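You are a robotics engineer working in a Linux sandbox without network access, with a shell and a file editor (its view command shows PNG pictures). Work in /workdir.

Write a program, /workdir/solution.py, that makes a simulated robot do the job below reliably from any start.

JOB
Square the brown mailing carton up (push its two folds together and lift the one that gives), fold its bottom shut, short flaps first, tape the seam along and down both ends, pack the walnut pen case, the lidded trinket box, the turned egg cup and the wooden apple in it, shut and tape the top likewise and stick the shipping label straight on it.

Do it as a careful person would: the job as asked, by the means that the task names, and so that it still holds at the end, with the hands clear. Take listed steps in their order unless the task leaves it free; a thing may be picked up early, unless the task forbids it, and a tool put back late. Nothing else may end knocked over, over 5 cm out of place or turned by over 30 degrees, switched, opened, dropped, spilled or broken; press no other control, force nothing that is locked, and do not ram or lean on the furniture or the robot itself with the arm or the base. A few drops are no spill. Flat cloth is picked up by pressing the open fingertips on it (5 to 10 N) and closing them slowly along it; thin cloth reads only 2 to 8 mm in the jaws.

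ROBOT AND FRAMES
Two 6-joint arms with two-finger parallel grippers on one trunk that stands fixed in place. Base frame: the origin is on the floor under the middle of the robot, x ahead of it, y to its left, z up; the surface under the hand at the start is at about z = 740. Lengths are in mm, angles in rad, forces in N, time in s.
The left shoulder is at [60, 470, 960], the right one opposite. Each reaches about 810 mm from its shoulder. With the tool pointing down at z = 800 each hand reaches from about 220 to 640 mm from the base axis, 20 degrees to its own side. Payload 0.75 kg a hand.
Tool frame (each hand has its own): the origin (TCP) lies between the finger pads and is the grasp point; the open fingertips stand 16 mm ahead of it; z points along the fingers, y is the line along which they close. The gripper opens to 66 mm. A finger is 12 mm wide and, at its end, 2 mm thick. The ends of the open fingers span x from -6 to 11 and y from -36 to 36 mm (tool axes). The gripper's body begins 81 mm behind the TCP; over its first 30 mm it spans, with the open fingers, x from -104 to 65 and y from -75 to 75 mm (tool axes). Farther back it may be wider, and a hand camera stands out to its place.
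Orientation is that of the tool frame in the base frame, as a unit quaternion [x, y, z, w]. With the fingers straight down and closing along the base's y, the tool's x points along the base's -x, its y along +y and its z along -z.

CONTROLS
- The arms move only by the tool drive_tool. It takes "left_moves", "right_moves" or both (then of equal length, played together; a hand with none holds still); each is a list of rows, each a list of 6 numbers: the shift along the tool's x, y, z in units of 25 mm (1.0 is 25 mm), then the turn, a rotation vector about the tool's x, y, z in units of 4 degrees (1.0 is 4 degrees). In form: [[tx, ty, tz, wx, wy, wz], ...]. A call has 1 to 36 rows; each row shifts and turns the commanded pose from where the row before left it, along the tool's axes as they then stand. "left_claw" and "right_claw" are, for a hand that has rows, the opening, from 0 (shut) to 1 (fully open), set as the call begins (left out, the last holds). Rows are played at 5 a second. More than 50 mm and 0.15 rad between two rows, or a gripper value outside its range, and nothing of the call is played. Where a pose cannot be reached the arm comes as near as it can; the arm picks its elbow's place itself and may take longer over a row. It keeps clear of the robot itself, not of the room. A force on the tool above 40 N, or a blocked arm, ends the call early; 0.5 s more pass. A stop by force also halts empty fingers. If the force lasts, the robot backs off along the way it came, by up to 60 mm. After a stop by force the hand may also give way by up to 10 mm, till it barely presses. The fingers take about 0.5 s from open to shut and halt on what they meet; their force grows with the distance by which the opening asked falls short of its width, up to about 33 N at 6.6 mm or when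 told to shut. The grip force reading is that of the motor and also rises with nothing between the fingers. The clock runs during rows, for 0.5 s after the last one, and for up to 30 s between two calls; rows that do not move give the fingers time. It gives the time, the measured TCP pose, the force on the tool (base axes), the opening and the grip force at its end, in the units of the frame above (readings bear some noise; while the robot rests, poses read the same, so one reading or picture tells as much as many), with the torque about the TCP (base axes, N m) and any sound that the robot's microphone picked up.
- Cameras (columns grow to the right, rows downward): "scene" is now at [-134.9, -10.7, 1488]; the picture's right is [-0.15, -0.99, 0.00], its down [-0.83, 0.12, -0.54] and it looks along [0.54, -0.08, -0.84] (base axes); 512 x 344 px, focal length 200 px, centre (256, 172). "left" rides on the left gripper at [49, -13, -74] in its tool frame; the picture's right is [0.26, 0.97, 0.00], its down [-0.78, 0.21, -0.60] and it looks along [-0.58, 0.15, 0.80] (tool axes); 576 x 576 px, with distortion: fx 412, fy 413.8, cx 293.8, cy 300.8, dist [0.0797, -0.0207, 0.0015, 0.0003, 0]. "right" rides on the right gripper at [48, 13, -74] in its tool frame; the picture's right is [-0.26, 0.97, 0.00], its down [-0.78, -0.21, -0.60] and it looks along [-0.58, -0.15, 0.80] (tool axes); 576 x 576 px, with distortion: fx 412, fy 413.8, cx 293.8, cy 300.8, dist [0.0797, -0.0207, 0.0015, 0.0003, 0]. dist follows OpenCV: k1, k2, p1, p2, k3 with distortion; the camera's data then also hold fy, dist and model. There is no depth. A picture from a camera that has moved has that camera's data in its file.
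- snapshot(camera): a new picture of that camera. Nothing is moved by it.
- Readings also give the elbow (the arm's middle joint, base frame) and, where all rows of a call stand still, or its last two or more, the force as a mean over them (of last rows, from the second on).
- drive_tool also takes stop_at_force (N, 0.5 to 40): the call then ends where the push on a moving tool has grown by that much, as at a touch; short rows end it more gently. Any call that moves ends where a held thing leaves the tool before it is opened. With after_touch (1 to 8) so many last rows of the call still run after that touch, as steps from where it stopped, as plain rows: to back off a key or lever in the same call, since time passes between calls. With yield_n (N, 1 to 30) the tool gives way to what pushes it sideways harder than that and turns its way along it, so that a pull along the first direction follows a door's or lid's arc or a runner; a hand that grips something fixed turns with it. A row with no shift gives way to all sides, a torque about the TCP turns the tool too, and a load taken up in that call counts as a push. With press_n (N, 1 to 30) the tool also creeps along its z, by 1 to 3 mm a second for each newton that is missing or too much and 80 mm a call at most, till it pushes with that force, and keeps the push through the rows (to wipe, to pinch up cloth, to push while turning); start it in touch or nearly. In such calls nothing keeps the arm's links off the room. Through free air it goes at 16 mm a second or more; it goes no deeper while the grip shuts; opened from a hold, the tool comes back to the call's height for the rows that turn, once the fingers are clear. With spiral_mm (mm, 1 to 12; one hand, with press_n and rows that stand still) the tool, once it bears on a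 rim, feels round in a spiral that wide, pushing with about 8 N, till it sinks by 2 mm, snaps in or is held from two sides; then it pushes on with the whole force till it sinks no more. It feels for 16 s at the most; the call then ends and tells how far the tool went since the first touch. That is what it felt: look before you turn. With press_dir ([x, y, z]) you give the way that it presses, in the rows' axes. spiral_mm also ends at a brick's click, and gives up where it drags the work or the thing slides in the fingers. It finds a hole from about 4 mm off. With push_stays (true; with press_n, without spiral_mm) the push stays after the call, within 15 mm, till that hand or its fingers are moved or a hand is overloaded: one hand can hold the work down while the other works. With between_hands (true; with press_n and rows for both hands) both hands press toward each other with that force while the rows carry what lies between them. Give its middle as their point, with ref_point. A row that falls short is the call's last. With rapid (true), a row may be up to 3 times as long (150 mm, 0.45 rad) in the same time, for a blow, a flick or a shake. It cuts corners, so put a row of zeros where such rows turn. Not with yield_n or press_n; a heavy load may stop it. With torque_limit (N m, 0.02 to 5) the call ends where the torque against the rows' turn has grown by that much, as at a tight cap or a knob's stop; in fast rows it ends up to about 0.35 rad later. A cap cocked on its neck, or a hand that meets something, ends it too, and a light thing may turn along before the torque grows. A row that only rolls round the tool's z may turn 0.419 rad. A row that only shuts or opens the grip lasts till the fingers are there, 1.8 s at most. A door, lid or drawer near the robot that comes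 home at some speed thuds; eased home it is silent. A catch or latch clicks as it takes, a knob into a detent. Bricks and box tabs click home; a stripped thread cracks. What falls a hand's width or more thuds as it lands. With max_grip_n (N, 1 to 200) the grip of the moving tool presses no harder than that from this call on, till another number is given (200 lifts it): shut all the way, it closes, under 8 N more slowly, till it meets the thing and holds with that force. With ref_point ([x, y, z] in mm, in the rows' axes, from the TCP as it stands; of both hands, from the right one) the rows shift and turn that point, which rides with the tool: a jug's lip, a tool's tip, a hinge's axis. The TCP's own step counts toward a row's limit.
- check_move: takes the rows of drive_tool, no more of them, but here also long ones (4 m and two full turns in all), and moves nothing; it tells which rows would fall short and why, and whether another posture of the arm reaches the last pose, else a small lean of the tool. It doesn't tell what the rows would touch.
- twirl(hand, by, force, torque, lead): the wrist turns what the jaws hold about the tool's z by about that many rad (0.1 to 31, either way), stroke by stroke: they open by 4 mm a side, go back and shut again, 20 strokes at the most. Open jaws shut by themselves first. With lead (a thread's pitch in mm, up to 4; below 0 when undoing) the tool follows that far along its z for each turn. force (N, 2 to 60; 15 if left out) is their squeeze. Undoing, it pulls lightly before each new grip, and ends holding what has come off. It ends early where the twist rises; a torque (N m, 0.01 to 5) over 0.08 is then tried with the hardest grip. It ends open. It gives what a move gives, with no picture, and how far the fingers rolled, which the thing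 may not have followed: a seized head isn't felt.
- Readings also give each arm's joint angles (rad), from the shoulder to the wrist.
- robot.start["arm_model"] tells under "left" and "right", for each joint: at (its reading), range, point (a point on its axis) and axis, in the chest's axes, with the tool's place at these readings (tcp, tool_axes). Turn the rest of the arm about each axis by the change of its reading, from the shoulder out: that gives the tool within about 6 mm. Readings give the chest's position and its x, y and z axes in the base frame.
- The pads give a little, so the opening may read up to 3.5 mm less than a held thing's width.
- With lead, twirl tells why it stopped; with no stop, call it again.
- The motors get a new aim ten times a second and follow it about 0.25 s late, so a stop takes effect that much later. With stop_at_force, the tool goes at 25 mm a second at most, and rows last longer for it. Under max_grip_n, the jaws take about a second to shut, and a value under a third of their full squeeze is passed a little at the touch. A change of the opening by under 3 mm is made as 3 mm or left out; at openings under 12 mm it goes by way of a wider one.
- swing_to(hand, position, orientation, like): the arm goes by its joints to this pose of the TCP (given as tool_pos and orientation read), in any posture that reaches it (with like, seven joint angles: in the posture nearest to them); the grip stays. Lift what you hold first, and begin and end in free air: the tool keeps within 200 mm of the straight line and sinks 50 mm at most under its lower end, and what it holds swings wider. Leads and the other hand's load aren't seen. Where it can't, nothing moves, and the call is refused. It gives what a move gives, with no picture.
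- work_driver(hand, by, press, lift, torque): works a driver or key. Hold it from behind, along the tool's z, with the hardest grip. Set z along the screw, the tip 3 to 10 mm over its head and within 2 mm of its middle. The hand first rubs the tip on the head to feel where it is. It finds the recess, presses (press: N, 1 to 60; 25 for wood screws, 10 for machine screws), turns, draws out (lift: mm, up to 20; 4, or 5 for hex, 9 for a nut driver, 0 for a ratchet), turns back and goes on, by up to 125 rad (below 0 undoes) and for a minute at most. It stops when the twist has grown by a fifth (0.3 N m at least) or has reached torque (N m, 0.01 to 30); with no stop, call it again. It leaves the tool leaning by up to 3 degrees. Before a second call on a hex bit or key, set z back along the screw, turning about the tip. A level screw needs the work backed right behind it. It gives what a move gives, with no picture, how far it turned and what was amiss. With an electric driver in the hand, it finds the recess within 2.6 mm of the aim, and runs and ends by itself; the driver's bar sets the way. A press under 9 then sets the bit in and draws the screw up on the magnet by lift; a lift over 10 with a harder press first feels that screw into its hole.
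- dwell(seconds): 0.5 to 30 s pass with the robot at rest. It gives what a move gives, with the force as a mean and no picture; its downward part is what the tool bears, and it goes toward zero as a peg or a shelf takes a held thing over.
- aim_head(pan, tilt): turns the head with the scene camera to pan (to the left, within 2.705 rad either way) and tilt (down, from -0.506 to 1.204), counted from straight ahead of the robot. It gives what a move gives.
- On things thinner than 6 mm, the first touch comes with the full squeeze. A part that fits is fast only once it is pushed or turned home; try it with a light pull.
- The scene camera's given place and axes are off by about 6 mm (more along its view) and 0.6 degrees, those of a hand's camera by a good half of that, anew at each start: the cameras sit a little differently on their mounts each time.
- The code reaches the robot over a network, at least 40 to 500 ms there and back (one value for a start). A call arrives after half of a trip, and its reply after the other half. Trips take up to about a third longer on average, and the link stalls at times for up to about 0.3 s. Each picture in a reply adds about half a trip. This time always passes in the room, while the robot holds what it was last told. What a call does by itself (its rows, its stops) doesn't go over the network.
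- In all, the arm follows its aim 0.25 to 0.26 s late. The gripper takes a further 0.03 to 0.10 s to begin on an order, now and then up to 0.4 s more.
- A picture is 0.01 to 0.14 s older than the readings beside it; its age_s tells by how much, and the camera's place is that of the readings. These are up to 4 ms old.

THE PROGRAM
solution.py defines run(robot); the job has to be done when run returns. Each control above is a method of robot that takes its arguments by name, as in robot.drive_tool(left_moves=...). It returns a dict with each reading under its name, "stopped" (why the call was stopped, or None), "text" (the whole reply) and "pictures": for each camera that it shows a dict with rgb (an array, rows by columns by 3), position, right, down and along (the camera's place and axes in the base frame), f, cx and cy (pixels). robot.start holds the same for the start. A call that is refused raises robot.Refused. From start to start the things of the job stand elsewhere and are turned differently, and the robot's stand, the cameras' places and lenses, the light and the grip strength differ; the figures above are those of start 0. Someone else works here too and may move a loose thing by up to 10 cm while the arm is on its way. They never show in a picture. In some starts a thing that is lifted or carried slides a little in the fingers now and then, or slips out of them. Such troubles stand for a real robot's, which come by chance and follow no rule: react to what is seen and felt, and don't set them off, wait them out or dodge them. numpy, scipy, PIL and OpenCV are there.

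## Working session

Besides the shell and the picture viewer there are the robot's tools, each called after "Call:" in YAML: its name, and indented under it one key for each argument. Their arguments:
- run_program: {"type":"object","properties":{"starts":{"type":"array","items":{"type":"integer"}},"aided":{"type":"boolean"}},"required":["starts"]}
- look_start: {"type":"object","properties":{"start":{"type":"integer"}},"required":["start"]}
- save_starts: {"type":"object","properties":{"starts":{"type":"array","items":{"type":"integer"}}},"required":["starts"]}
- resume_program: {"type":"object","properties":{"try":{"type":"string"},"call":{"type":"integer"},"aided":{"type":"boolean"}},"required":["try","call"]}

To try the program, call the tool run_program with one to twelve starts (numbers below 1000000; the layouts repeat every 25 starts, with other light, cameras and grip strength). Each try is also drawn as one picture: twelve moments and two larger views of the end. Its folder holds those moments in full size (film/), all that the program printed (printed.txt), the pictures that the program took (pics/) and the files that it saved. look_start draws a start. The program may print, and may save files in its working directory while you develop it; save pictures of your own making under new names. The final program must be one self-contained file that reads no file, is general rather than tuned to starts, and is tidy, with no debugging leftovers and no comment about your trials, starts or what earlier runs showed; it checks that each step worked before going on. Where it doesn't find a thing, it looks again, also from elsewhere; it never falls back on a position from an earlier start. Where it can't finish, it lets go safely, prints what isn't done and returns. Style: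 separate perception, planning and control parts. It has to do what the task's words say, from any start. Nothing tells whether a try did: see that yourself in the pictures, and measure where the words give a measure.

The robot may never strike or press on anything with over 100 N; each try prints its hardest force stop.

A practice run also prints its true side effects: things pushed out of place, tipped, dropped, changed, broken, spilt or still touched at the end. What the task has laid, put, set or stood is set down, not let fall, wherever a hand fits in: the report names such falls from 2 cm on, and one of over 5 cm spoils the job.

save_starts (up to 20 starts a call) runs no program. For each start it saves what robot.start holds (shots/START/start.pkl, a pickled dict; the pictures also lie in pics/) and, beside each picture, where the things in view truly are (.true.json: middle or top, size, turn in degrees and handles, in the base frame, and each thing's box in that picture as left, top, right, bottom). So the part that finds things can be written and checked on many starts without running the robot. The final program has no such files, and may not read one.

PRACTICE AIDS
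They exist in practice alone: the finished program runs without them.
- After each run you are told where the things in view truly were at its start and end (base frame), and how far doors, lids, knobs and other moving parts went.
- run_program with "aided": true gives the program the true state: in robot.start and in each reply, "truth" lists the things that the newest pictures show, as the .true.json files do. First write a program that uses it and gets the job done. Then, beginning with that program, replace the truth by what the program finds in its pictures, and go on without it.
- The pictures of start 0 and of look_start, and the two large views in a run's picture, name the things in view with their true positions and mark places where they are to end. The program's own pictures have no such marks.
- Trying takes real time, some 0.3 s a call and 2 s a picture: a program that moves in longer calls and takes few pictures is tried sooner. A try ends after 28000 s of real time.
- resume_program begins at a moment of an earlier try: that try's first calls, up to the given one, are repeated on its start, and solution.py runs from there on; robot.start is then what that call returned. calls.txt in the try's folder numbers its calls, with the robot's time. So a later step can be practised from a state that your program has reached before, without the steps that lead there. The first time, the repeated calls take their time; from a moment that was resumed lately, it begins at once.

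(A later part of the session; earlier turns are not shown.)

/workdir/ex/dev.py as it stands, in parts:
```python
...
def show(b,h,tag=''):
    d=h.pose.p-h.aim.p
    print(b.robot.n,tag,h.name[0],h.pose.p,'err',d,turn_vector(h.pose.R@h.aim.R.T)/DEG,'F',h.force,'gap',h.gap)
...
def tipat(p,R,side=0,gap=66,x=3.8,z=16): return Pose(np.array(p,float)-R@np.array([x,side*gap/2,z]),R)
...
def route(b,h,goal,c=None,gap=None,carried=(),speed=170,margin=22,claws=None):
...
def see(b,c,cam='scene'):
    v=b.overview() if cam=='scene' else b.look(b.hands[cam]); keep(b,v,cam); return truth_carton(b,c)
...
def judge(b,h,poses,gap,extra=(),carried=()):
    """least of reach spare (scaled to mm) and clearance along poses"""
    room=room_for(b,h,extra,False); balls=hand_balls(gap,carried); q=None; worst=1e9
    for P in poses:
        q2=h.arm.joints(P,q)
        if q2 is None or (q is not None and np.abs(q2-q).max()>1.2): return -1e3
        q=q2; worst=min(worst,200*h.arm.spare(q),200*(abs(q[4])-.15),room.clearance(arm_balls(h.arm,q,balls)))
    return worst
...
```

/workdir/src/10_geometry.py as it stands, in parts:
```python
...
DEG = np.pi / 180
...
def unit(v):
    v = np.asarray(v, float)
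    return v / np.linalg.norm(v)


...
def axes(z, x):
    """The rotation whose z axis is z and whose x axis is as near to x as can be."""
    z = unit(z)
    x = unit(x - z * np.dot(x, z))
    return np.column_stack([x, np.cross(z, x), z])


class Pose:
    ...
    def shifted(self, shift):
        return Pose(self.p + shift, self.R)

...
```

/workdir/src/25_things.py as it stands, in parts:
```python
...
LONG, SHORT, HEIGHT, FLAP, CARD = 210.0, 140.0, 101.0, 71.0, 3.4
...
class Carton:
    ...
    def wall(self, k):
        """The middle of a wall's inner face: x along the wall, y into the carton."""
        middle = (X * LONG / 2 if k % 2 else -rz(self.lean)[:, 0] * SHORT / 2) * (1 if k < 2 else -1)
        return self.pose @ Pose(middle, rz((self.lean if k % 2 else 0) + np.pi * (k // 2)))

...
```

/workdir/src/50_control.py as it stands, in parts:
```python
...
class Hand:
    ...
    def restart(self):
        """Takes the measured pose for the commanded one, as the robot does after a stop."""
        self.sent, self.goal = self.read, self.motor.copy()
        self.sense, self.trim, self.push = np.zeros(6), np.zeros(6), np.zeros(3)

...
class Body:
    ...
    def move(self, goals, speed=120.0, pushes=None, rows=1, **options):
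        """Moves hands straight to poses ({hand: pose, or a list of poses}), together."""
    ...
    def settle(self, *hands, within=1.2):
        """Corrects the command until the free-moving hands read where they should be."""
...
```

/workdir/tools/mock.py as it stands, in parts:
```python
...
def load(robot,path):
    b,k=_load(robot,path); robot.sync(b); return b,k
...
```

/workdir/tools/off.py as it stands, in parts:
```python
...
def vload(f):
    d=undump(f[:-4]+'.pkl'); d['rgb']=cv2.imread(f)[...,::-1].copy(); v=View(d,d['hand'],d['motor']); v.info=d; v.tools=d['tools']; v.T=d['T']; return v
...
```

```bash
cd /workdir && cat src/42_routes.py src/50_control.py ex/dev.py ex/e11.py ex/e6.py; cat tools/build.sh tools/vm.py
```

```text
# ======================================================================================
# Planning: keeping clear
# ======================================================================================

# Balls (x, y, z, radius) that cover a finger, counted from its inner face, and the gripper's body.
FINGER_BALLS = np.array([[3.8, 2, 11, 5], [4, 4, 2, 9], [4, 7, -12, 13], [-7, 12, -28, 13],
                         [11, 12, -28, 13], [-15, 16, -45, 15], [15, 16, -45, 15],
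                         [-8, 16, -68, 16], [8, 16, -68, 16]])
BODY_BALLS = np.array([[x, y, -92, 18] for x in (-20, 12) for y in (-62, -31, 0, 31, 62)]
                      + [[x, y, -122, 25] for x in (-85, -55) for y in (-10, 10)]
                      + [[54, -10, -86, 19], [54, 10, -86, 19], [-10, 0, -122, 33],
                         [0, 0, -165, 38], [0, 0, -200, 40]])


def balls_in(part):
    """Balls that cover a block."""
    radius = max(part.size.min() * 0.62, 14.0)
    counts = np.ceil(part.size / (1.62 * radius)).astype(int)
    grid = itertools.product(*[((np.arange(n) + 0.5) / n - 0.5) * s for n, s in zip(counts, part.size)])
    centres = part.pose(list(grid))
    return np.column_stack([centres, np.full(len(centres), radius)])


def hand_balls(gap, carried=()):
    """The gripper, and the blocks that it carries, as balls in the tool's frame."""
    finger = FINGER_BALLS + [0, gap / 2, 0, 0]
    return np.concatenate([finger, finger * [1, -1, 1, 1], BODY_BALLS, *map(balls_in, carried)])


def arm_balls(arm, q, balls):
    """The hand's balls and the links' in the room."""
    tool, points, _ = arm.chain(q)
    links = np.r_[np.linspace(points[0], points[2], 6)[2:], np.linspace(points[2], points[3], 8)[1:-1]]
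    return np.r_[np.column_stack([tool(balls[:, :3]), balls[:, 3]]),
                 np.column_stack([links, np.full(len(links), 34.0)])]


class Room:
    """What a hand has to keep clear of: blocks, and the balls of the other arm."""

    def __init__(self, blocks, other=None):
        self.centres = np.array([part.pose.p for part in blocks])
        self.turns = np.array([part.pose.R for part in blocks])
        self.halves = np.array([part.size / 2 for part in blocks])
        self.other = other

    def clearance(self, balls):
        local = (balls[None, :, :3] - self.centres[:, None]) @ self.turns
        beyond = np.abs(local) - self.halves[:, None]
        distance = np.linalg.norm(np.maximum(beyond, 0), axis=2) + np.minimum(beyond.max(axis=2), 0)
        least = np.min(distance - balls[:, 3])
        if self.other is not None:
            apart = np.linalg.norm(balls[:, None, :3] - self.other[:, :3], axis=2)
            least = min(least, np.min(apart - balls[:, 3:] - self.other[:, 3]) - 10)
        return least


def plan_route(arm, balls, start, goal, room, margin=22.0):
    """Sets of joint angles from start to goal between which the arm keeps clear."""
    reach = np.array([600, 600, 450, 250, 250, 150.0])

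    def clearance(q):
        return room.clearance(arm_balls(arm, q, balls))

    def length(corners):
        return sum(np.linalg.norm((b - a) * reach) for a, b in zip(corners, corners[1:]))

    ends = [(q, clearance(q) - 2) for q in (start, goal)]

    def free(a, b):
        count = int(length([a, b]) / 14) + 2
        for k in sorted(range(1, count), key=lambda k: -(k & -k)):
            q = a + (b - a) * k / count
            if clearance(q) < min(margin, *[room + 0.1 * length([q, end]) for end, room in ends]):
                return False
        return True

    def ways_out(q):
        tool = arm.tool(q)
        for back, up in ((0, 0), (50, 0), (0, 70), (60, 60), (0, 150), (120, 0), (50, 170), (30, 260)):
            out = arm.joints(tool.backed(back).shifted(Z * up), q)
            if back + up == 0:
                yield [q]
            elif arm.spare(out) > 0 and out[4] > 0.2 and free(q, out):
                yield [q, out]

    if free(start, goal):
        return [start, goal]
    options = sorted((a + b[::-1] for a in ways_out(start) for b in list(ways_out(goal))), key=length)
    rng = np.random.default_rng(0)
    for detour in [0] + [0.4] * 4 + [0.8] * 8:
        for corners in options:
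            k = int(np.argmax([length(corners[i:i + 2]) for i in range(len(corners) - 1)])) + 1
            a, b = corners[k - 1], corners[k]
            middle = (a + b) / 2 + detour * (rng.normal(size=6) * [0.5, 0.5, 0.5, 1, 0.6, 1] - [0, 0.6, 0, 0, 0, 0])
            if arm.spare(middle) > 0 and middle[4] > 0.2 and clearance(middle) > min(margin, ends[0][1], ends[1][1]) \
                    and free(a, middle) and free(middle, b):
                return corners[:k] + [middle] + corners[k:]
    raise Failed(f"the {arm.name} arm finds no clear way to {np.round(arm.tool(goal).p)}")


# ======================================================================================
# Control
# ======================================================================================

ROW_TIME = 0.2


class Hand:
    """What one arm has been told, and what it has read."""

    def __init__(self, name):
        self.name, self.arm = name, Arm(name)
        self.motor = self.read = self.force = self.gap = None
        self.sent = None             # the commanded pose, as the robot counts it
        self.goal = None             # the joint angles wanted, as motor readings
        self.sense = np.zeros(6)     # the way each joint moved last
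        self.trim = np.zeros(6)      # correction learnt at the present goal
        self.push = np.zeros(3)      # force that the tool is to exert
        self.load = None             # weight (N) of what it carries, and its place on the tool

    @property
    def q(self):
        return self.goal + self.arm.offsets

    @property
    def aim(self):
        return self.arm.tool(self.q)

    @property
    def pose(self):
        return self.arm.tool(self.motor + self.arm.offsets)

    def restart(self):
        """Takes the measured pose for the commanded one, as the robot does after a stop."""
        self.sent, self.goal = self.read, self.motor.copy()
        self.sense, self.trim, self.push = np.zeros(6), np.zeros(6), np.zeros(3)

    def row(self, q, push=None):
        """The row that leads to true joint angles q, ahead of friction, push and load."""
        goal = q - self.arm.offsets
        step = goal - self.goal
        self.sense = np.clip(self.sense + step / (0.15 * DEG), -1, 1)
        self.trim *= np.exp(-np.abs(step) / (6 * DEG))
        self.goal, tool = goal, self.arm.tool(q)
        if push is not None:
            self.push = np.array(push, float)
        torques = self.arm.torques(q, self.push, tool.p)
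        if self.load is not None:
            torques += self.arm.torques(q, Z * self.load[0], tool(self.load[1]))
        target = self.arm.tool(goal + self.trim - self.arm.friction_lag(q, self.sense)
                               + torques / JOINT_STIFFNESS)
        distance, angle = self.sent.apart(target)
        target = self.sent.toward(target, min(1, 49 / max(distance, 1e-6), 0.147 / max(angle, 1e-6)))
        change, self.sent = self.sent.inverse() @ target, target
        return [*map(float, change.p / 25), *map(float, turn_vector(change.R) / (4 * DEG))]


class Body:
    """Moves the arms along true poses and takes pictures."""

    def __init__(self, robot):
        self.robot = robot
        self.hands = {name: Hand(name) for name in HANDS}
        self.left, self.right = self.hands["left"], self.hands["right"]
        self.take(robot.start)
        for hand in self.hands.values():
            hand.restart()

    def take(self, reply):
        self.reply = reply
        for name, hand in self.hands.items():
            hand.read = Pose(reply[f"{name}_tool_pos"],
                             Rotation.from_quat(reply[f"{name}_orientation"]).as_matrix())
            rough = np.delete(np.array(reply[f"{name}_joint angles"], float), 2)
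            fine = hand.arm.joints(hand.read, rough)
            agree = fine is not None and np.max(np.abs(fine - rough)) < 0.008
            hand.motor = fine if agree else rough
            hand.force = np.array(reply[f"{name}_force"], float)
            hand.gap = reply[f"{name}_finger_gap"]

    def follow(self, paths, claws=None, pushes=None, **options):
        """Plays joint paths ({hand: one set of angles a row}) together. pushes gives, for a
        hand, the force to exert at each row. Returns why it stopped early, or None."""
        count = max(len(path) for path in paths.values())
        for first in range(0, count, 36):
            call = dict(options)
            for hand, path in paths.items():
                force = (pushes or {}).get(hand, [None])
                call[f"{hand.name}_moves"] = [
                    hand.row(path[min(k, len(path) - 1)], force[min(k, len(force) - 1)])
                    for k in range(first, min(first + 36, count))]
                if claws and hand in claws:
                    call[f"{hand.name}_claw"] = float(np.clip(claws[hand] / FULL_GAP, 0, 1))
            self.take(self.robot.drive_tool(**call))
            if self.reply["stopped"]:
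                for hand in paths:
                    hand.restart()
                return self.reply["stopped"]
        return None

    def move(self, goals, speed=120.0, pushes=None, rows=1, **options):
        """Moves hands straight to poses ({hand: pose, or a list of poses}), together."""
        ways = {hand: [hand.aim] + (way if isinstance(way, list) else [way])
                for hand, way in goals.items()}
        paths = straight_paths({hand: (hand.arm, hand.q, way) for hand, way in ways.items()}, speed, rows)
        ramps = {hand: np.linspace(hand.push, force, len(paths[hand]) + 1)[1:]
                 for hand, force in (pushes or {}).items()}
        return self.follow(paths, pushes=ramps, **options)

    def settle(self, *hands, within=1.2):
        """Corrects the command until the free-moving hands read where they should be."""
        for _ in range(4):
            off = [hand for hand in hands if np.any(np.array(hand.pose.apart(hand.aim))
                                                    > [within, 0.6 * within * DEG])]
            if not off:
                return
            for hand in off:
                miss = hand.goal - hand.motor
                clear = np.abs(miss) > 0.08 * DEG
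                hand.sense = np.where(clear, np.sign(miss), hand.sense)
                hand.trim = np.clip(hand.trim + 0.8 * miss * clear, -3 * DEG, 3 * DEG)
            self.follow({hand: [hand.q] for hand in off})

    def claw(self, hand, gap, rows=3, **options):
        return self.follow({hand: [hand.q] * rows}, claws={hand: gap}, **options)

    def look(self, hand):
        picture = self.robot.snapshot(camera=hand.name)["pictures"][hand.name]
        view = View(picture, hand.name, hand.motor.copy())
        motor = hand.arm.joints(view.pose @ CAMERA_MOUNT[hand.name].inverse(), hand.motor)
        if motor is not None and np.max(np.abs(motor - hand.motor)) < 0.03:
            view.motor = motor
        view.pose = camera_pose(hand.arm, view.motor)
        return view

    def overview(self):
        return View(self.robot.snapshot(camera="scene")["pictures"]["scene"])

    def aim_head(self, pan, tilt):
        self.take(self.robot.aim_head(pan=pan, tilt=tilt))


import pickle, os, sys, json, time
np.set_printoptions(precision=1, suppress=True, linewidth=200)
PARK={'left':np.array([0.15,-0.15,1.6,0,1.6,0]),'right':np.array([0.0,-0.15,1.6,0,1.6,0])}
class Tap:
    """counts calls, keeps the newest truth"""
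    def __init__(s,robot,n0=0):
        s.r=robot; s.start=robot.start; s.Refused=robot.Refused; s.n=n0; s.T={}; s.note(robot.start)
    def note(s,rep):
        for t in rep.get('truth') or []: s.T[t['name'].replace('brown mailing carton','c').strip()]=dict(t,n=s.n)
    def __getattr__(s,k):
        if k.startswith('__'): raise AttributeError(k)
        def f(**a):
            rep=getattr(s.r,k)(**a); s.n+=1; s.note(rep)
            if rep.get('stopped'): print(s.n,'STOP',rep['stopped'])
            for l in rep.get('text','').split('\n'):
                if 'sound' in l or 'heard' in l: print(s.n,l)
            return rep
        return f
class _P(pickle.Pickler):
    def persistent_id(s,o): return o.__name__ if isinstance(o,type) and globals().get(o.__name__) is o else None
class _U(pickle.Unpickler):
    def persistent_load(s,n): return globals()[n]
def dump(o,path):
    with open(path,'wb') as f: _P(f).dump(o)
def undump(path): return _U(open(path,'rb')).load()
def save(name,b,**k):
    r=b.robot; b.robot=None; dump((r.n,b,k),f'ck_{name}.pkl'); b.robot=r; print('checkpoint',name,'call',r.n)
def load(robot,path):
    n,b,k=undump('/workdir/runs/'+path); b.robot=Tap(robot,n); return b,k
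def swing(b,h,q,speed=170): return b.follow({h:joint_path(h.arm,[h.q,np.array(q,float)],speed)})
def goto(b,h,pose,speed=170,flip=False):
    q=h.arm.joints(pose,flip if flip is not False else h.q)
    if h.arm.spare(q)<0: raise Failed('unreachable %s %s'%(pose.p,q))
    return swing(b,h,q,speed)
def show(b,h,tag=''):
    d=h.pose.p-h.aim.p
    print(b.robot.n,tag,h.name[0],h.pose.p,'err',d,turn_vector(h.pose.R@h.aim.R.T)/DEG,'F',h.force,'gap',h.gap)
def angles(b):
    T=b.robot.T; n=b.robot.n
    return ' '.join('%s=%.0f'%(''.join(w[0] for w in k.split()[1:]),t['now']) for k,t in sorted(T.items()) if 'now' in t and k[:2]=='c ' and t['n']==n)
def snap(b,cam='scene',tag=''):
    v=b.overview() if cam=='scene' else b.look(b.hands[cam])
    T=b.robot.T; n=b.robot.n
    print(n,'snap',cam,tag,angles(b),*[(k,T[k].get('centre',T[k].get('top')),T[k].get('yaw'),T[k].get('tilt')) for k in('c','red tape gun') if k in T and T[k]['n']==n])
    keep(b,v,cam,tag)
    return v
def begin(robot):
    b=Body(Tap(robot))
    b.follow({h:joint_path(h.arm,[h.q,PARK[h.name]]) for h in b.hands.values()})
    b.aim_head(-0.25,0.9); c=find_flat_carton(b.overview()); O=[]; V=[]; F=[]
    for h in b.hands.values():
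        W=[]
        for q in in_turn(h.q,calibration_postures(h.arm,flat_middle(c))):
            swing(b,h,q); v=b.look(h); W.append(v); V.append((h.name,v.motor,b.robot.n)); o=lock_on(v,flat_carton(c))
            if o: O.append(o)
        swing(b,h,PARK[h.name]); F.append(Fingertips(W))
    dump((V,c,b.robot.T),'calviews.pkl'); c,m=calibrate({n:h.arm for n,h in b.hands.items()},O,F,c)
    print('carton',c.p,c.yaw/DEG,'miss',np.round(m,2).tolist())
    for h in b.hands.values(): print(h.name,h.arm.errors[:6]/DEG,h.arm.errors[6:9])
    return b,c

def keep(b,v,cam,tag=''):
    os.makedirs('v',exist_ok=True); n=b.robot.n; cv2.imwrite('v/%03d_%s.png'%(n,cam),v.rgb[...,::-1])
    dump(dict(position=v.pose.p,right=v.pose.R[:,0],down=v.pose.R[:,1],along=v.pose.R[:,2],f=v.focal[0],fy=v.focal[1],cx=v.centre[0]+.5,cy=v.centre[1]+.5,dist=v.dist,hand=v.hand,motor=v.motor,tools={k:h.pose for k,h in b.hands.items()},gaps={k:h.gap for k,h in b.hands.items()},T=b.robot.T,n=n,tag=tag),'v/%03d_%s.pkl'%(n,cam))

def tipat(p,R,side=0,gap=66,x=3.8,z=16): return Pose(np.array(p,float)-R@np.array([x,side*gap/2,z]),R)
DOWN=pointing(-Z)
def tr(b,name='c'):
    """truth pose of the front wall in my frame: x along wall to right, y to top flaps, z inward"""
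    return b.robot.T[name]
def gun_at(p,travel,elev):
    """gun pose: roller centre at p, handle elev degrees above the travel direction"""
    t=unit(travel); back=t*np.cos(elev*DEG)+Z*np.sin(elev*DEG); Rm=axes(np.cross(Z,t),-back)
    return Pose(np.array(p,float)-Rm@ROLLER,Rm)
def view(b,h,eye,tgt,ups=(Z,-Z,X,-X,Y,-Y),tilt=14,tag=''):
    eye=np.array(eye,float)
    for u in ups:
        P=looking(h.arm,eye,tgt,u); P=P.turned(tilt*DEG*P.R[:,1],eye); q=h.arm.joints(P,h.q)
        if h.arm.spare(q)>0.03: break
    else: print('no view',eye); return
    goto(b,h,P); return snap(b,h.name,tag)

W4=on_table(412.5,-147.6,-89.28*DEG)@on_table(405,-150,-90*DEG).inverse()
NAMES=('front','right','back','left')
def truth_blocks(b,W=W4):
    out=[]
    for n,t in b.robot.T.items():
        if n[:2]=='c ' or n=='c' or 'size' not in t or 'centre' not in t or 'leaflet' in n: continue
        P=W@Pose(t['centre'],rz(t['yaw']*DEG))
        if 'gun' in n:
            if t['centre'][2]<780: out+=[p.placed(P@Pose([0,0,-29])) for p in GUN_PARTS]
        else: out.append(Block(P,np.maximum(t['size'],2)))
    return out
def route(b,h,goal,c=None,gap=None,carried=(),speed=170,margin=22,claws=None):
    q=h.arm.joints(goal) if isinstance(goal,Pose) else np.array(goal,float)
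    if h.arm.spare(q)<0: raise Failed('unreachable %s %s'%(goal.p,q))
    o=b.left if h is b.right else b.right
    room=Room(FIXTURES+truth_blocks(b)+(c.blocks() if c else []),arm_balls(o.arm,o.q,hand_balls(o.gap,getattr(o,'carried',()))))
    balls=hand_balls(h.gap if gap is None else gap,carried or getattr(h,'carried',()))
    cl=room.clearance(arm_balls(h.arm,q,balls))
    if cl<5: print('goal clearance',h.name,round(cl))
    return b.follow({h:joint_path(h.arm,plan_route(h.arm,balls,h.q,q,room,margin),speed)},claws=None if gap is None else {h:gap})
def truth_carton(b,c,W=W4,age=0,quiet=False):
    """fit the model to the truth's centres and angles"""
    T={k:t for k,t in b.robot.T.items() if t['n']>=b.robot.n-age}; c=Carton(c.pose,c.lean,c.flaps); ends=('bottom','top')[::getattr(b,'up',1)]; pts=[]
    names=NAMES if getattr(b,'up',1)==1 else ('back','right','front','left')
    for k,n in enumerate(names):
        t=T.get('c' if n=='front' else f'c {n} wall')
        if t:
            pts.append((3*k,t['centre']))
            if 'now' in t:
                a=(180-t['now'] if n=='back' else t['now'])*DEG; c.lean=a if getattr(b,'up',1)==1 else np.pi-a
        for e in (0,1):
            t=T.get(f'c {n} {ends[e]} flap')
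            if t: pts.append((3*k+1+e,t['centre'])); c.flaps[e,k]=t['now']*DEG
    if len(pts)<3: print('few truth points'); return c
    B=c.placed(Pose()).blocks(); a=np.array([B[i].pose.p for i,_ in pts]); q=W([p for _,p in pts])
    Rm=Rotation.align_vectors(np.r_[q-q.mean(0),c.pose.R.T*3],np.r_[a-a.mean(0),np.eye(3)*3])[0].as_matrix(); c.pose=Pose(q.mean(0)-Rm@a.mean(0),Rm)
    if not quiet: print(b.robot.n,'carton',c.pose.p,'x',c.pose.R[:,0]*100,'z',c.pose.R[:,2]*100,'lean %.1f'%(c.lean/DEG),np.round(c.flaps/DEG).astype(int).tolist(),'miss %.1f'%np.abs(c.pose(a)-q).max(),len(pts))
    return c
def see(b,c,cam='scene'):
    v=b.overview() if cam=='scene' else b.look(b.hands[cam]); keep(b,v,cam); return truth_carton(b,c)
def room_for(b,h,extra=(),other=True):
    o=b.left if h is b.right else b.right
    return Room(FIXTURES+truth_blocks(b)+list(extra),arm_balls(o.arm,o.q,hand_balls(o.gap,getattr(o,'carried',()))) if other else None)
def judge(b,h,poses,gap,extra=(),carried=()):
    """least of reach spare (scaled to mm) and clearance along poses"""
    room=room_for(b,h,extra,False); balls=hand_balls(gap,carried); q=None; worst=1e9
    for P in poses:
        q2=h.arm.joints(P,q)
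        if q2 is None or (q is not None and np.abs(q2-q).max()>1.2): return -1e3
        q=q2; worst=min(worst,200*h.arm.spare(q),200*(abs(q[4])-.15),room.clearance(arm_balls(h.arm,q,balls)))
    return worst
def clasp(b,c,path,walls,spot=(0,0),force=7,gap=50,hook=None):
    """path: carton poses; walls: (left hand's, right hand's); spot: (along y or x, along z) in the carton's frame"""
    ways={}; n=len(path)
    for h,k in zip((b.left,b.right),walls):
        Wl=c.placed(Pose()).wall(k); nrm=-Wl.R[:,1]; p=Wl.p+CARD*nrm+Z*spot[1]+(Y if k%2 else X)*spot[0]; best=(-1e9,)
        for a in np.arange(0,360,15)*DEG:
            d=turn(nrm*a)@Z
            for t0,t1 in itertools.product((-32,-20,0,20,32),repeat=2):
                ts=np.interp(np.arange(n),[1,n-2],[t0,t1])*DEG
                if ((path[0].R@d)[2]*t0<0 or (path[-1].R@d)[2]*t1<0): continue
                way=[P@tipat(p,axes(-nrm*np.cos(t)-d*np.sin(t),d),x=3.8-4.6*np.clip(t/.1,-1,1)) for P,t in zip(path,ts)]
                s=min(judge(b,h,[way[0].backed(30)]+way[::2]+[way[-1],way[-1].backed(30)],gap),35)-.05*abs(t0-t1)-.02*abs(t0)
                if s>best[0]: best=(s,way,a/DEG,t0,t1,c.pose.R@nrm)
        print(h.name,'clasp',np.round(best[0]),best[2:5]); ways[h]=best
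    for h,w in ways.items(): route(b,h,w[1][0].shifted(25*w[5]),c,gap=gap)
    b.move({h:w[1][0].shifted(5*w[5]) for h,w in ways.items()},60); b.settle(*ways)
    b.move({h:w[1][0] for h,w in ways.items()},20,rows=8,pushes={h:-force*w[5] for h,w in ways.items()})
    for h in ways: show(b,h)
    N={h:[P.R@c.pose.R.T@w[5] for P in path] for h,w in ways.items()}
    for i,j in ((1,2),(2,n//2),(n//2,n-1),(n-1,n)):
        b.move({h:w[1][i:j] for h,w in ways.items()},70 if j<n else 30,pushes={h:-force*N[h][j-1] for h in ways})
        if hook: print('  want',path[j-1].p); hook(c.placed(path[j-1]))
    b.move({h:w[1][-1].shifted(3*N[h][-1]) for h,w in ways.items()},20,rows=6,pushes={h:0*Z for h in ways})
    b.move({h:w[1][-1].shifted(25*N[h][-1]) for h,w in ways.items()},60)
    return c.placed(path[-1])
def flip_path(P0,P1,high,steps=9,vec=None):
    a=Pose([*P0.p[:2],P0.p[2]+25],P0.R); z=Pose([*P1.p[:2],P1.p[2]+20],P1.R)
    vec=turn_vector(P1.R@P0.R.T) if vec is None else vec; rest=turn_vector(P1.R@(turn(vec)@P0.R).T)
    mid=[]
    for s in np.linspace(0,1,steps):
        p=a.p+(z.p-a.p)*s; p[2]=max(p[2],high if .1<s<.9 else (p[2]+high)/2); mid.append(Pose(p,turn(rest*s)@turn(vec*s)@P0.R))
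    return [P0,a]+mid+[z,P1]
def run(robot):
    b,k=load(robot,'018_start4/ck_sq80.pkl'); f=k['c']; L,R=b.left,b.right
    u,w=f.R[:,0],f.R[:,1]
    F=on_table(413.5,-145.4,f.yaw+1*DEG); u=F.R[:,0]; c=lying_carton(F,76*DEG)
    def corner(th,y=-8): th=th*DEG; return F([105+140*np.cos(th)+1,y,2*CARD-2.5+140*np.sin(th)])
    def on(th,over,up=0):
        t=(20-over)*DEG; return tipat(corner(th)+Z*up,axes(-Z*np.cos(t)-u*np.sin(t),u),x=-0.8-12*.35,z=4)
    radial=lambda th,n: -n*(u*np.cos(th*DEG)+Z*np.sin(th*DEG))
    b.move({R:[on(76,o) for o in (-10,10,30,50)]},100,pushes={R:radial(55,4)}); show(b,R); see(b,c)
    b.move({R:on(79,55)},20,rows=4,pushes={R:radial(76,16)}); show(b,R); see(b,c)
    b.move({L:L.aim},rows=3,pushes={L:0*u}); b.move({L:[L.aim.shifted(10*Z-6*u),L.aim.backed(170).shifted(-40*u)]}); see(b,c)
    b.move({R:[on(t,55) for t in np.linspace(79,92,4)]},40,pushes={R:radial(84,12)}); show(b,R); b.move({R:[on(t,55) for t in np.linspace(95,106,4)]},40,pushes={R:radial(88,4)}); show(b,R); see(b,c); T=142
    b.move({R:[on(t,np.interp(t,[107,T],[55,62])) for t in np.linspace(107,T,7)]},40,pushes={R:0*Z}); show(b,R); see(b,c)
    b.robot.dwell(seconds=8); b.move({R:[on(t,55) for t in np.linspace(T,100,6)]},40); see(b,c); b.move({R:[on(90,45,4),on(75,35,12),on(70,35,50)]},40); c=see(b,lying_carton(f,90*DEG))
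    save('square',b,c=c)
    if abs(c.lean/DEG-90)>15 and b.robot.T['c']['n']>0: return
    P1=Pose([370,-130,TABLE+121.5],rz(-np.pi/2))
    c=clasp(b,c,flip_path(c.pose,P1,TABLE+165),(3,1),(12,8),hook=lambda c:see(b,c))
    c=see(b,c); snap(b,'left')
    save('stand',b,c=c)
def run(robot):
    b,k=load(robot,'012_start4/ck_cal.pkl'); c=k['c']; L,R=b.left,b.right
    u,w=c.R[:,0],c.R[:,1]   # u: to the right fold, w: to the top flaps
    def left(t,h,out=0): return tipat(c([-106-out,-36,h]),axes(-Z*np.cos(t*DEG)+u*np.sin(t*DEG),-w),-1,4)
    def right(t,h,out=0): return tipat(c([246+out,-12,h]),axes(-Z*np.cos(t*DEG)-u*np.sin(t*DEG),u),x=-0.8)
    def arc(th): return right(np.interp(th,[10,60,110],[10,25,42]),140*np.sin(th*DEG)-np.interp(th,[2,60],[3.5,10]),140*(np.cos(th*DEG)-1)+np.interp(th,[2,40,90],[0,1,3]))
    b.follow({L:joint_path(L.arm,[L.q,L.arm.joints(left(30,120,8),L.q)]),R:joint_path(R.arm,[R.q,R.arm.joints(right(20,120,8),R.q)])},claws={L:0})
    tl,hl=30,2; done=False
    for tr,hr in ((10,1.5),(17,2.5),(21,3.2),(27,8)):
        b.move({L:left(tl,15,8),R:right(tr,15,8)}); b.move({L:left(tl,hl,8),R:right(tr,hr+2,8)},40); b.move({L:left(tl,hl,2),R:right(tr,hr,2)},20); b.settle(R,within=0.6)
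        b.move({L:left(tl,hl,2)},rows=4,pushes={L:-8*Z})
        b.move({L:left(tl,hl,2),R:right(tr,hr,-2)},20,rows=8,pushes={L:10*u-8*Z,R:-13*u}); print(tr,hr,R.pose([-.8,0,16]))
        b.move({L:left(tl,hl,2),R:right(tr,hr+12,-2)},20)
        for f in (13,20,26,32):
            b.move({L:left(tl,hl,2),R:right(tr,hr+12,-2)},20,rows=4,pushes={L:(f-3)*u-8*Z,R:-f*u}); b.overview(); th=b.robot.T['c left wall']['now']; print(f,R.force,R.pose([-.8,0,16]),th)
            if th>4.5: done=True; break
        if done: break
        b.move({L:left(tl,hl),R:right(tr,hr)},20); b.move({L:left(tl,hl,8),R:right(tr,hr,8)},20,rows=5,pushes={L:0*u,R:0*u})
    else: return
    last=7
    for th,f in ((14,16),(25,8),(50,5),(78,3)):
        ths=np.linspace(last,th,5)[1:]; last=th; d=unit(c.R@[210+140*np.cos(th*DEG),0,140*np.sin(th*DEG)])
        b.move({L:[left(tl,hl,2)]*4,R:[arc(t) for t in ths]},15 if th<15 else 40,pushes={L:.8*f*u-8*Z,R:-f*d}); show(b,R,th); snap(b)
    save('sq80',b,c=c)
    b.move({R:[R.aim.shifted(40*u+20*Z),R.aim.shifted(90*u+80*Z)]},60,pushes={R:0*u}); snap(b); b.robot.dwell(seconds=10); snap(b)
#!/bin/sh
# tools/build.sh [experiment]  -> solution.py
cd /workdir
if [ -n "$1" ]; then cat src/*.py ex/dev.py "$@" > solution.py; else cat src/*.py > solution.py; fi
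python3 -m py_compile solution.py
"""montage of the newest run's v/ pictures: vm.py cols scale [numbers | f<k> for film frames]"""
import sys,glob,cv2,numpy as np,os
sys.path.append('/workdir/tools'); from mont import mont
d=os.environ.get('RUN') or sorted(glob.glob('/workdir/runs/*'))[-1]; ims=[]
sel=sys.argv[3:]
fs=[glob.glob(d+'/film/%02d_*'%int(s[1:]))[0] if s[0]=='f' else glob.glob(d+'/v/%03d_*.png'%int(s))[0] for s in sel] if sel else [f for f in sorted(glob.glob(d+'/v/*.png')) if 'scene' not in f]
for f in fs:
    im=cv2.imread(f)
    if 'film' in f: im=cv2.resize(im[40:340,170:570],None,fx=1.44,fy=1.44,interpolation=cv2.INTER_CUBIC)
    if 'scene' in f: im=cv2.resize(im[70:286,112:400],None,fx=2,fy=2,interpolation=cv2.INTER_CUBIC)
    im=(255*(im/255.)**0.65).astype(np.uint8); cv2.putText(im,os.path.basename(f)[:-4],(4,22),0,.8,(0,255,255),2); ims.append(im)
mont(ims,'/workdir/tmp/m.png',int(sys.argv[1]),float(sys.argv[2]))
```

```bash
cd /workdir && ls runs/030_start4 runs/030_start4/film runs/030_start4/v; cat runs/030_start4/printed.txt; cat tools/mock.py; cat tools/off.py
```

```text
runs/030_start4:
calls.txt
ck_square.pkl
ck_stand.pkl
film
film.png
pics
printed.txt
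solution.py
v

runs/030_start4/film:
00_126s.png
01_126s.png
02_132s.png
03_137s.png
04_144s.png
05_153s.png
06_161s.png
07_171s.png
08_184s.png
09_188s.png
10_195s.png
11_196s.png

runs/030_start4/v:
063_scene.pkl
063_scene.png
065_scene.pkl
065_scene.png
068_scene.pkl
068_scene.png
071_scene.pkl
071_scene.png
073_scene.pkl
073_scene.png
076_scene.pkl
076_scene.png
078_scene.pkl
078_scene.png
088_scene.pkl
088_scene.png
090_scene.pkl
090_scene.png
092_scene.pkl
092_scene.png
094_scene.pkl
094_scene.png
097_scene.pkl
097_scene.png
098_left.pkl
098_left.png
62  r [ 410.4 -287.   886. ] err [ 0.7  0.8 -0.1] [0.3 0.3 0.3] F [-2.6 -4.8  1.1] gap 66.1
63 carton [ 418.8 -159.   813.5] x [  6.3 -99.8  -0.1] z [-99.8  -6.3   1.4] lean 78.8 [[0, 0, 0, 0], [0, 0, 0, 0]] miss 0.6 11
64  r [ 411.7 -286.5  886.9] err [ 2.2 -6.4 -1. ] [-0.1  0.7  0.1] F [ -6.2 -11.   11.2] gap 66.1
65 carton [ 419.5 -158.7  813.3] x [  6.4 -99.8  -0.2] z [-99.8  -6.4   1.6] lean 78.9 [[0, 0, 0, 0], [0, 0, 0, 0]] miss 0.8 11
68 carton [ 420.3 -153.2  812.5] x [  6.4 -99.8  -0.2] z [-99.8  -6.4   0.1] lean 80.2 [[0, 0, 1, 0], [0, 0, 0, 0]] miss 0.7 11
69  r [ 409.2 -248.1  888. ] err [ 0.6  0.4 -2.4] [ 1.  -0.1 -0.3] F [-1.9 -3.3  3.7] gap 66.1
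70  r [ 407.8 -215.5  883.4] err [ 0.2 -0.7 -1.6] [ 0.5 -0.1 -0. ] F [-3.9 -4.3  2.6] gap 66.1
71 carton [ 418.7 -119.4  811.5] x [  6.7 -99.8   0.1] z [-99.8  -6.7   0. ] lean 105.0 [[0, 0, 1, 0], [0, 0, 0, 0]] miss 0.7 11
72  r [ 410.5 -146.9  849. ] err [ 5.1 -4.5 12.1] [-0.4 -0.7 -0.1] F [ -6.7 -10.   16.2] gap 66.1
73 carton [424.3 -82.8 792.9] x [  4.6 -99.9  -0. ] z [-99.9  -4.6   0.1] lean 135.0 [[0, 2, 1, 0], [0, 0, 0, 0]] miss 0.5 10
76 carton [ 425.7 -123.   813. ] x [  4.3 -99.9  -0.1] z [-99.9  -4.3   0.2] lean 96.8 [[0, 2, 1, 0], [0, 0, 0, 1]] miss 0.7 11
78 carton [ 425.9 -129.1  813.7] x [  4.2 -99.9  -0.1] z [-99.9  -4.2   0.1] lean 91.9 [[0, 2, 1, 0], [0, 0, 0, 1]] miss 0.7 11
checkpoint square call 78
left clasp 26.0 (np.float64(300.0), -32, 20)
right clasp 34.0 (np.float64(105.0), -32, -32)
86  l [426.6  -5.2 836.2] err [ 5.8  6.  -2.7] [ 0.2 -0.6  0.8] F [-4.3 16.4  2.1] gap 49.8
86  r [ 421.3 -254.2  842.2] err [ 2.5 -7.7  1.1] [-0.2 -0.3 -1.1] F [ -1.2 -14.2  -0.1] gap 50.2
  want [ 425.9 -129.1  838.7]
88 carton [ 426.4 -129.5  813.6] x [  3.7 -99.9  -0.2] z [-99.9  -3.7   0.2] lean 89.3 [[0, 2, 1, 0], [0, 0, 0, 1]] miss 0.8 11
  want [ 404.9 -129.4  905. ]
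90 carton [ 372.  -132.2  813.9] x [-31.8 -94.8   0.1] z [-94.8  31.8   0.2] lean 91.1 [[0, 1, 2, 0], [0, 0, 0, 1]] miss 0.7 10
  want [ 370.  -130.   881.5]
92 carton [ 371.6 -133.1  814. ] x [-31.9 -94.8  -0. ] z [-94.8  31.9   1.1] lean 90.4 [[0, 1, 2, 0], [0, 0, 7, 1]] miss 0.6 10
93 STOP stopped in row 3 (right hand): the force on the tool passed its limit at 43 N (the readings are from after the stop); the commanded pose is now the measured one
  want [ 370.  -130.   861.5]
94 carton [ 372.6 -134.4  814.9] x [-32.2 -94.7  -0.1] z [-94.7  32.2   2.3] lean 89.6 [[0, 1, 1, 0], [0, 0, 4, 1]] miss 0.7 10
95 STOP stopped in row 12 (right hand): the force on the tool passed its limit at 42 N (the readings are from after the stop); the commanded pose is now the measured one
96 STOP stopped in row 5 (right hand): the force on the tool passed its limit at 42 N (the readings are from after the stop); the commanded pose is now the measured one
97 carton [ 372.2 -147.   816.1] x [-31.6 -94.9   0.1] z [-94.6  31.5   7.5] lean 79.8 [[0, 1, 1, 0], [0, -1, 4, 1]] miss 0.7 10
98 snap left  bbf=1 btf=4 bw=100 lbf=0 ltf=1 lw=80 rbf=1 rtf=-1 rw=80 ('c', [364.0, -136.0, 745.0], -109.0, 4)
checkpoint stand call 98
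"""kinematic stand-in: catches refused rows and python errors. usage: mock.py [ckpt]"""
import sys,pickle,numpy as np
sys.argv.append('')
exec(open('/workdir/solution.py').read())
import os; os.makedirs('/workdir/tmp/mock/pics',exist_ok=True); os.chdir('/workdir/tmp/mock')
class Mock:
    class Refused(Exception): pass
    def __init__(s):
        s.start=pickle.load(open('/workdir/shots/4/start.pkl','rb')); s.A={h:Arm(h) for h in HANDS}; s.t=0; s.gap={h:66. for h in HANDS}; s.low=1e9
        s.q={h:np.delete(s.start[h+'_joint angles'],2) for h in HANDS}; s.P={h:s.A[h].tool(s.q[h]) for h in HANDS}
    def sync(s,b):
        for n,h in b.hands.items(): s.P[n]=h.sent; s.q[n]=h.motor
    def rep(s):
        r=dict(s.start,stopped=None,text='',time=s.t,truth=[])
        for h in HANDS:
            r[h+'_tool_pos']=s.P[h].p; r[h+'_orientation']=Rotation.from_matrix(s.P[h].R).as_quat(); r[h+'_joint angles']=np.insert(s.q[h],2,0); r[h+'_finger_gap']=s.gap[h]
        return r
    def drive_tool(s,**a):
        n=set()
        for h in HANDS:
            if h+'_moves' not in a: continue
            assert 1<=len(a[h+'_moves'])<=36; n.add(len(a[h+'_moves']))
            if h+'_claw' in a: s.gap[h]=max(a[h+'_claw']*66,3)
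            for r in a[h+'_moves']:
                r=np.array(r); assert np.linalg.norm(r[:3])<=2 and np.linalg.norm(r[3:])*4*DEG<=.15
                s.P[h]=s.P[h]@Pose(r[:3]*25,turn(r[3:]*4*DEG)); q=s.A[h].joints(s.P[h],s.q[h])
                if s.A[h].spare(q)<-0.05: print('MOCK limit',h,s.P[h].p,q)
                if q is not None: s.q[h]=q
        assert len(n)==1; s.t+=.2*n.pop()+.5
        return s.rep()
    def snapshot(s,camera): return dict(pictures=s.start['pictures'],text='',stopped=None)
    def aim_head(s,**k): return s.rep()
    def dwell(s,**k): return s.rep()
_load=load
def load(robot,path):
    b,k=_load(robot,path); robot.sync(b); return b,k
def begin(robot):
    b=Body(Tap(robot)); b.follow({h:joint_path(h.arm,[h.q,PARK[h.name]]) for h in b.hands.values()}); c=on_table(405,-150,-90*DEG)
    if sys.argv[1]=='cal':
      for h in b.hands.values():
        for q in in_turn(h.q,calibration_postures(h.arm,flat_middle(c))):
            P=joint_path(h.arm,[h.q,q]); print(h.name,q,h.arm.tool(q).p,min(h.arm.tool(x).p[2] for x in P),max(h.arm.tool(x).p[0] for x in P)); swing(b,h,q)
        swing(b,h,PARK[h.name])
    return b,c
if sys.argv[1]!='v': show=lambda *a,**k:None
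import collections,json,glob
def _d(): return dict(now=0,n=-1,centre=[400,-150,800],yaw=-90,tilt=0)
_T=[t for v in json.load(open(glob.glob('/workdir/shots/4/pics/*scene.true.json')[0])).values() if isinstance(v,list) for t in v if isinstance(t,dict) and 'carton' not in t['name']]
Tap.note=lambda s,rep: s.__dict__.setdefault('T',{}) or s.__dict__.__setitem__('T',collections.defaultdict(_d,{t['name']:dict(t,n=-1) for t in _T}))
truth_carton=lambda b,c,*a,**k:c
keep=lambda *a,**k:None
_snap=snap
snap=lambda b,cam='scene',tag='': b.overview()
m=Mock(); run(m); print('mock ok, time',m.t)
import glob,pickle,json,time,sys
for f in sorted(glob.glob('/workdir/src/*.py')): exec(open(f).read())
exec(open('/workdir/ex/dev.py').read())
sys.path.append('/workdir/tools'); from mont import mont
def picture(f):
    d=json.load(open(f[:-4]+'.json')); d['rgb']=cv2.imread(f)[...,::-1].copy(); return d
def posed(f):
    v=View(picture(f)); p,R,tp,tR,T=pickle.load(open(f[:-4]+'.pose','rb')); v.pose=Pose(p,R); v.tool=Pose(tp,tR); v.T={t['name']:t for t in T}; return v

def vload(f):
    d=undump(f[:-4]+'.pkl'); d['rgb']=cv2.imread(f)[...,::-1].copy(); v=View(d,d['hand'],d['motor']); v.info=d; v.tools=d['tools']; v.T=d['T']; return v
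def bright(v,g=0.7): return (255*(v.rgb[...,::-1]/255.)**g).astype(np.uint8).copy()
def drawbox(im,v,B,c=(0,0,255),k=1):
    for i,j in BOX_EDGES:
        U=v.project(np.linspace(B[i],B[j],8))*k+(k-1)/2; cv2.polylines(im,[np.round(U*4).astype(np.int32)],False,c,1,cv2.LINE_AA,2)
def ortho(v,P,x0,x1,y0,y1,k,step=10):
    x,y=np.meshgrid(np.arange(x0,x1,1/k),np.arange(y1,y0,-1/k))
    U=v.project(P(np.stack([x,y,0*x],-1))); im=v.sample(bright(v,0.55),U); im[~v.holds(U)]=0
    for a in range(int(np.ceil(x0/step))*step,x1,step):
        for c in range(int(np.ceil(y0/step))*step,y1,step): cv2.circle(im,(int((a-x0)*k),int((y1-c)*k)),1,(0,255,255),-1)
        if a%(2*step)==0: cv2.putText(im,str(a),(int((a-x0)*k)-8,10),0,.35,(255,255,255),1)
    for c in range(int(np.ceil(y0/step))*step,y1,step): cv2.putText(im,str(c),(0,int((y1-c)*k)+3),0,.35,(255,255,255),1)
    return im
```

```bash
cd /workdir && python3 tools/vm.py 3 0.6 f6 f7 f8 f9 f10 f11
```

```text
(no output)
```

View /workdir/tmp/m.png

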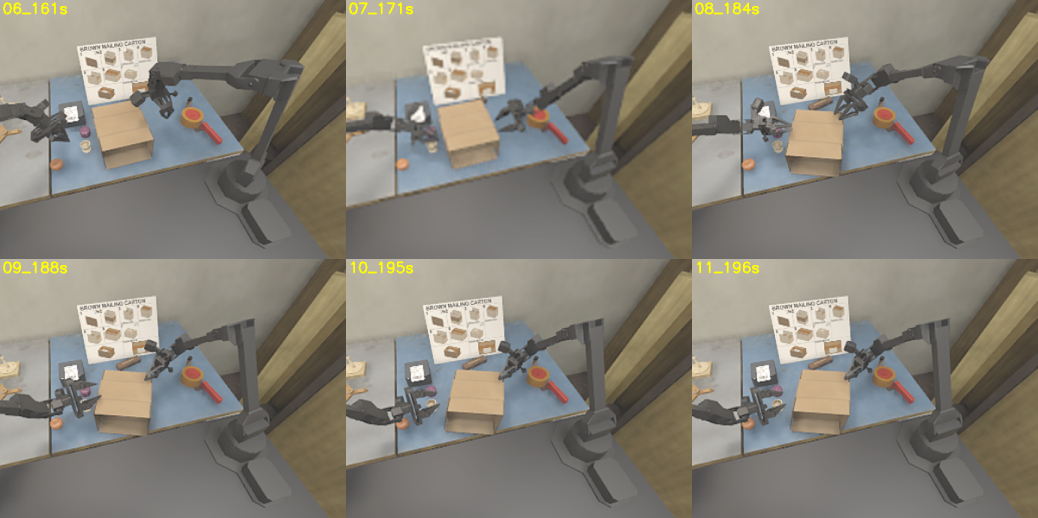

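```bash
cd /workdir && cat > tmp/a.py <<'E'
exec(open('tools/off.py').read())
import glob
for n in (78,88,90,92):
    v=vload(glob.glob('runs/030_start4/v/%03d_*.png'%n)[0])
    for k,P in v.tools.items(): print(n,k,P.p,'tips',P([3.8,25,16]),P([3.8,-25,16]),'z',P.R[:,2]*100)
    print({k:(t.get('centre'),t.get('now')) for k,t in v.T.items() if t['n']==n and k in('c left wall','c right wall')})
E
python3 tmp/a.py; sed -n 78,95p runs/030_start4/calls.txt | cut -c1-200; python3 tools/vm.py 2 0.9 88 90
```

```text
78 left [375.   96.2 907. ] tips [371.  109.7 880.6] [371.5  66.5 905.8] z [  0.5 -50.5 -86.3]
78 right [ 409.2 -302.   930.7] tips [ 384.5 -310.5  916.2] [ 434.4 -308.9  916.2] z [  1.  -25.5 -96.7]
{'c right wall': ([422.0, -238.0, 814.0], 91.9), 'c left wall': ([416.0, -25.0, 814.0], 91.9)}
88 left [426.   -5.  862.5] tips [442.5 -16.2 840.2] [399.2 -18.1 865.1] z [-21.3 -87.5 -43.5]
88 right [ 420.7 -253.6  864.2] tips [ 399.3 -243.2  846.1] [ 447.6 -241.6  858.9] z [ 11.8  83.2 -54.2]
{'c right wall': ([422.0, -239.0, 814.0], 89.3), 'c left wall': ([417.0, -25.0, 814.0], 89.3)}
90 left [393.  -21.3 926. ] tips [398.  -36.6 900.8] [376.2 -36.1 945.8] z [-16.2 -98.5  -6.7]
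90 right [ 404.5 -230.6  934.9] tips [ 376.2 -221.5  931.6] [ 423.5 -217.6  915.7] z [-24.   82.4 -51.3]
{'c right wall': ([329.0, -235.0, 814.0], 91.1), 'c left wall': ([400.0, -33.0, 814.0], 91.1)}
92 left [372.5 -15.6 918. ] tips [362.4 -33.2 895.9] [386.6 -30.7 939.6] z [ 32.1 -93.9 -12.4]
92 right [ 403.8 -236.3  922. ] tips [ 384.7 -226.5  942.9] [ 399.8 -223.4  895.3] z [-53.2  83.9 -11.5]
{'c right wall': ([329.0, -236.0, 814.0], 90.4), 'c left wall': ([400.0, -34.0, 814.0], 90.4)}
78 161.2 s snapshot
79 166.3 s drive_tool
80 170.7 s drive_tool
81 171.9 s drive_tool
82 172.9 s drive_tool
83 173.8 s drive_tool
84 174.8 s drive_tool
85 175.8 s drive_tool
86 178.4 s drive_tool
87 179.6 s drive_tool
88 179.8 s snapshot
89 183.4 s drive_tool
90 183.6 s snapshot
91 188.0 s drive_tool
92 188.2 s snapshot
93 189.7 s drive_tool
94 189.9 s snapshot
95 193.1 s drive_tool
```

View /workdir/tmp/m.png

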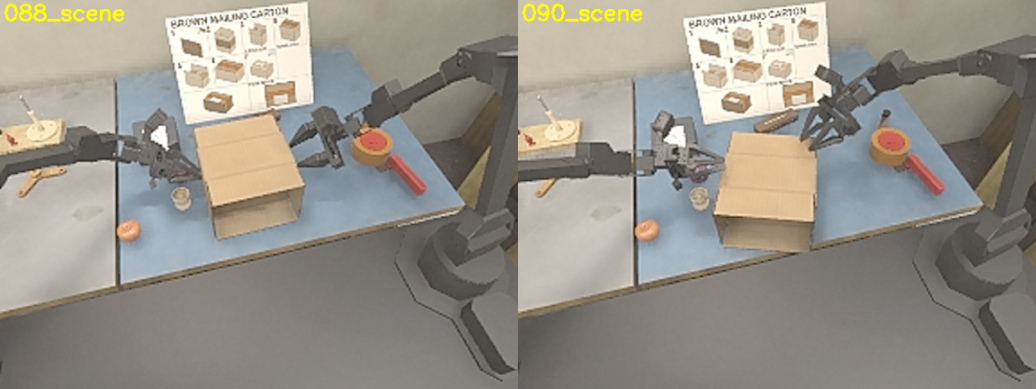

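```bash
cd /workdir && cat > ex/e12.py <<'E'
def run(robot):
    b,k=load(robot,'030_start4/ck_square.pkl'); c=k['c']; L,R=b.left,b.right
    first=True
    for tilt,force,gap,bh in ((0,7,50,0),(15,7,50,0),(0,15,50,0),(0,8,50,1),(0,8,0,0)):
        P={}; N={}
        for h,kk in ((L,3),(R,1)):
            Wl=c.wall(kk); n=-Wl.R[:,1]; n=unit(n*[1,1,0]); t=tilt*DEG
            P[h]=tipat(Wl.p+CARD*n+Z*30,axes(-n*np.cos(t)-Z*np.sin(t),Z),x=3.8 if tilt==0 else -0.8); N[h]=n
            print(h.name,'judge',judge(b,h,[P[h]],gap))
        if first:
            for h in P: route(b,h,P[h].shifted(25*N[h]),c,gap=gap)
            first=False
        b.move({h:P[h].shifted(15*N[h]) for h in P},60,claws={h:gap for h in P},rows=4)
        b.move({h:P[h].shifted(4*N[h]) for h in P},40); b.settle(L,R)
        for h in P: show(b,h,'free')
        if bh: b.move({h:P[h] for h in P},20,rows=14,press_n=force,between_hands=True)
        else: b.move({h:P[h] for h in P},20,rows=8,pushes={h:-force*N[h] for h in P})
        for h in P: show(b,h,'squeeze')
        if bh: b.move({h:P[h].shifted(Z*15) for h in P},20,press_n=force,between_hands=True)
        else: b.move({h:P[h].shifted(Z*15) for h in P},20)
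        for h in P: show(b,h,'up')
        print(tilt,force,gap,bh); c2=see(b,c)
        if bh:
            b.move({h:P[h] for h in P},20,press_n=force,between_hands=True)
            for h in P: h.restart()
        else: b.move({h:P[h] for h in P},20)
        b.move({h:P[h].shifted(4*N[h]) for h in P},20,rows=5,pushes={h:0*Z for h in P}); b.move({h:P[h].shifted(15*N[h]) for h in P},40); c=see(b,c)
E
sh tools/build.sh ex/e12.py && python3 tools/mock.py
```

```text
left judge -9.952088031222502
right judge -10.175481083815384
goal clearance left -10
goal clearance right -10
0 7 50 0
left judge 6.140311839987707
right judge 33.010592566792866
15 7 50 0
left judge -9.952088031222502
right judge -10.175481083815384
0 15 50 0
left judge -9.952088031222502
right judge -10.175481083815384
0 8 50 1
left judge -9.952088031222502
right judge -10.175481083815384
0 8 0 0
mock ok, time 76.50000000000003
```

```bash
cd /workdir && sed -i 's/np.sin(t),Z),x=3.8/np.sin(t),-Z),x=3.8/' ex/e12.py && sh tools/build.sh ex/e12.py && python3 tools/mock.py
```

```text
left judge 26.59314138590731
right judge 11.782160944686936
0 7 50 0
left judge 46.17337371417773
right judge 58.09132623600067
15 7 50 0
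left judge 26.59314138590731
right judge 11.782160944686936
0 15 50 0
left judge 26.59314138590731
right judge 11.782160944686936
0 8 50 1
left judge 26.59314138590731
right judge 11.782160944686936
0 8 0 0
mock ok, time 75.70000000000002
```

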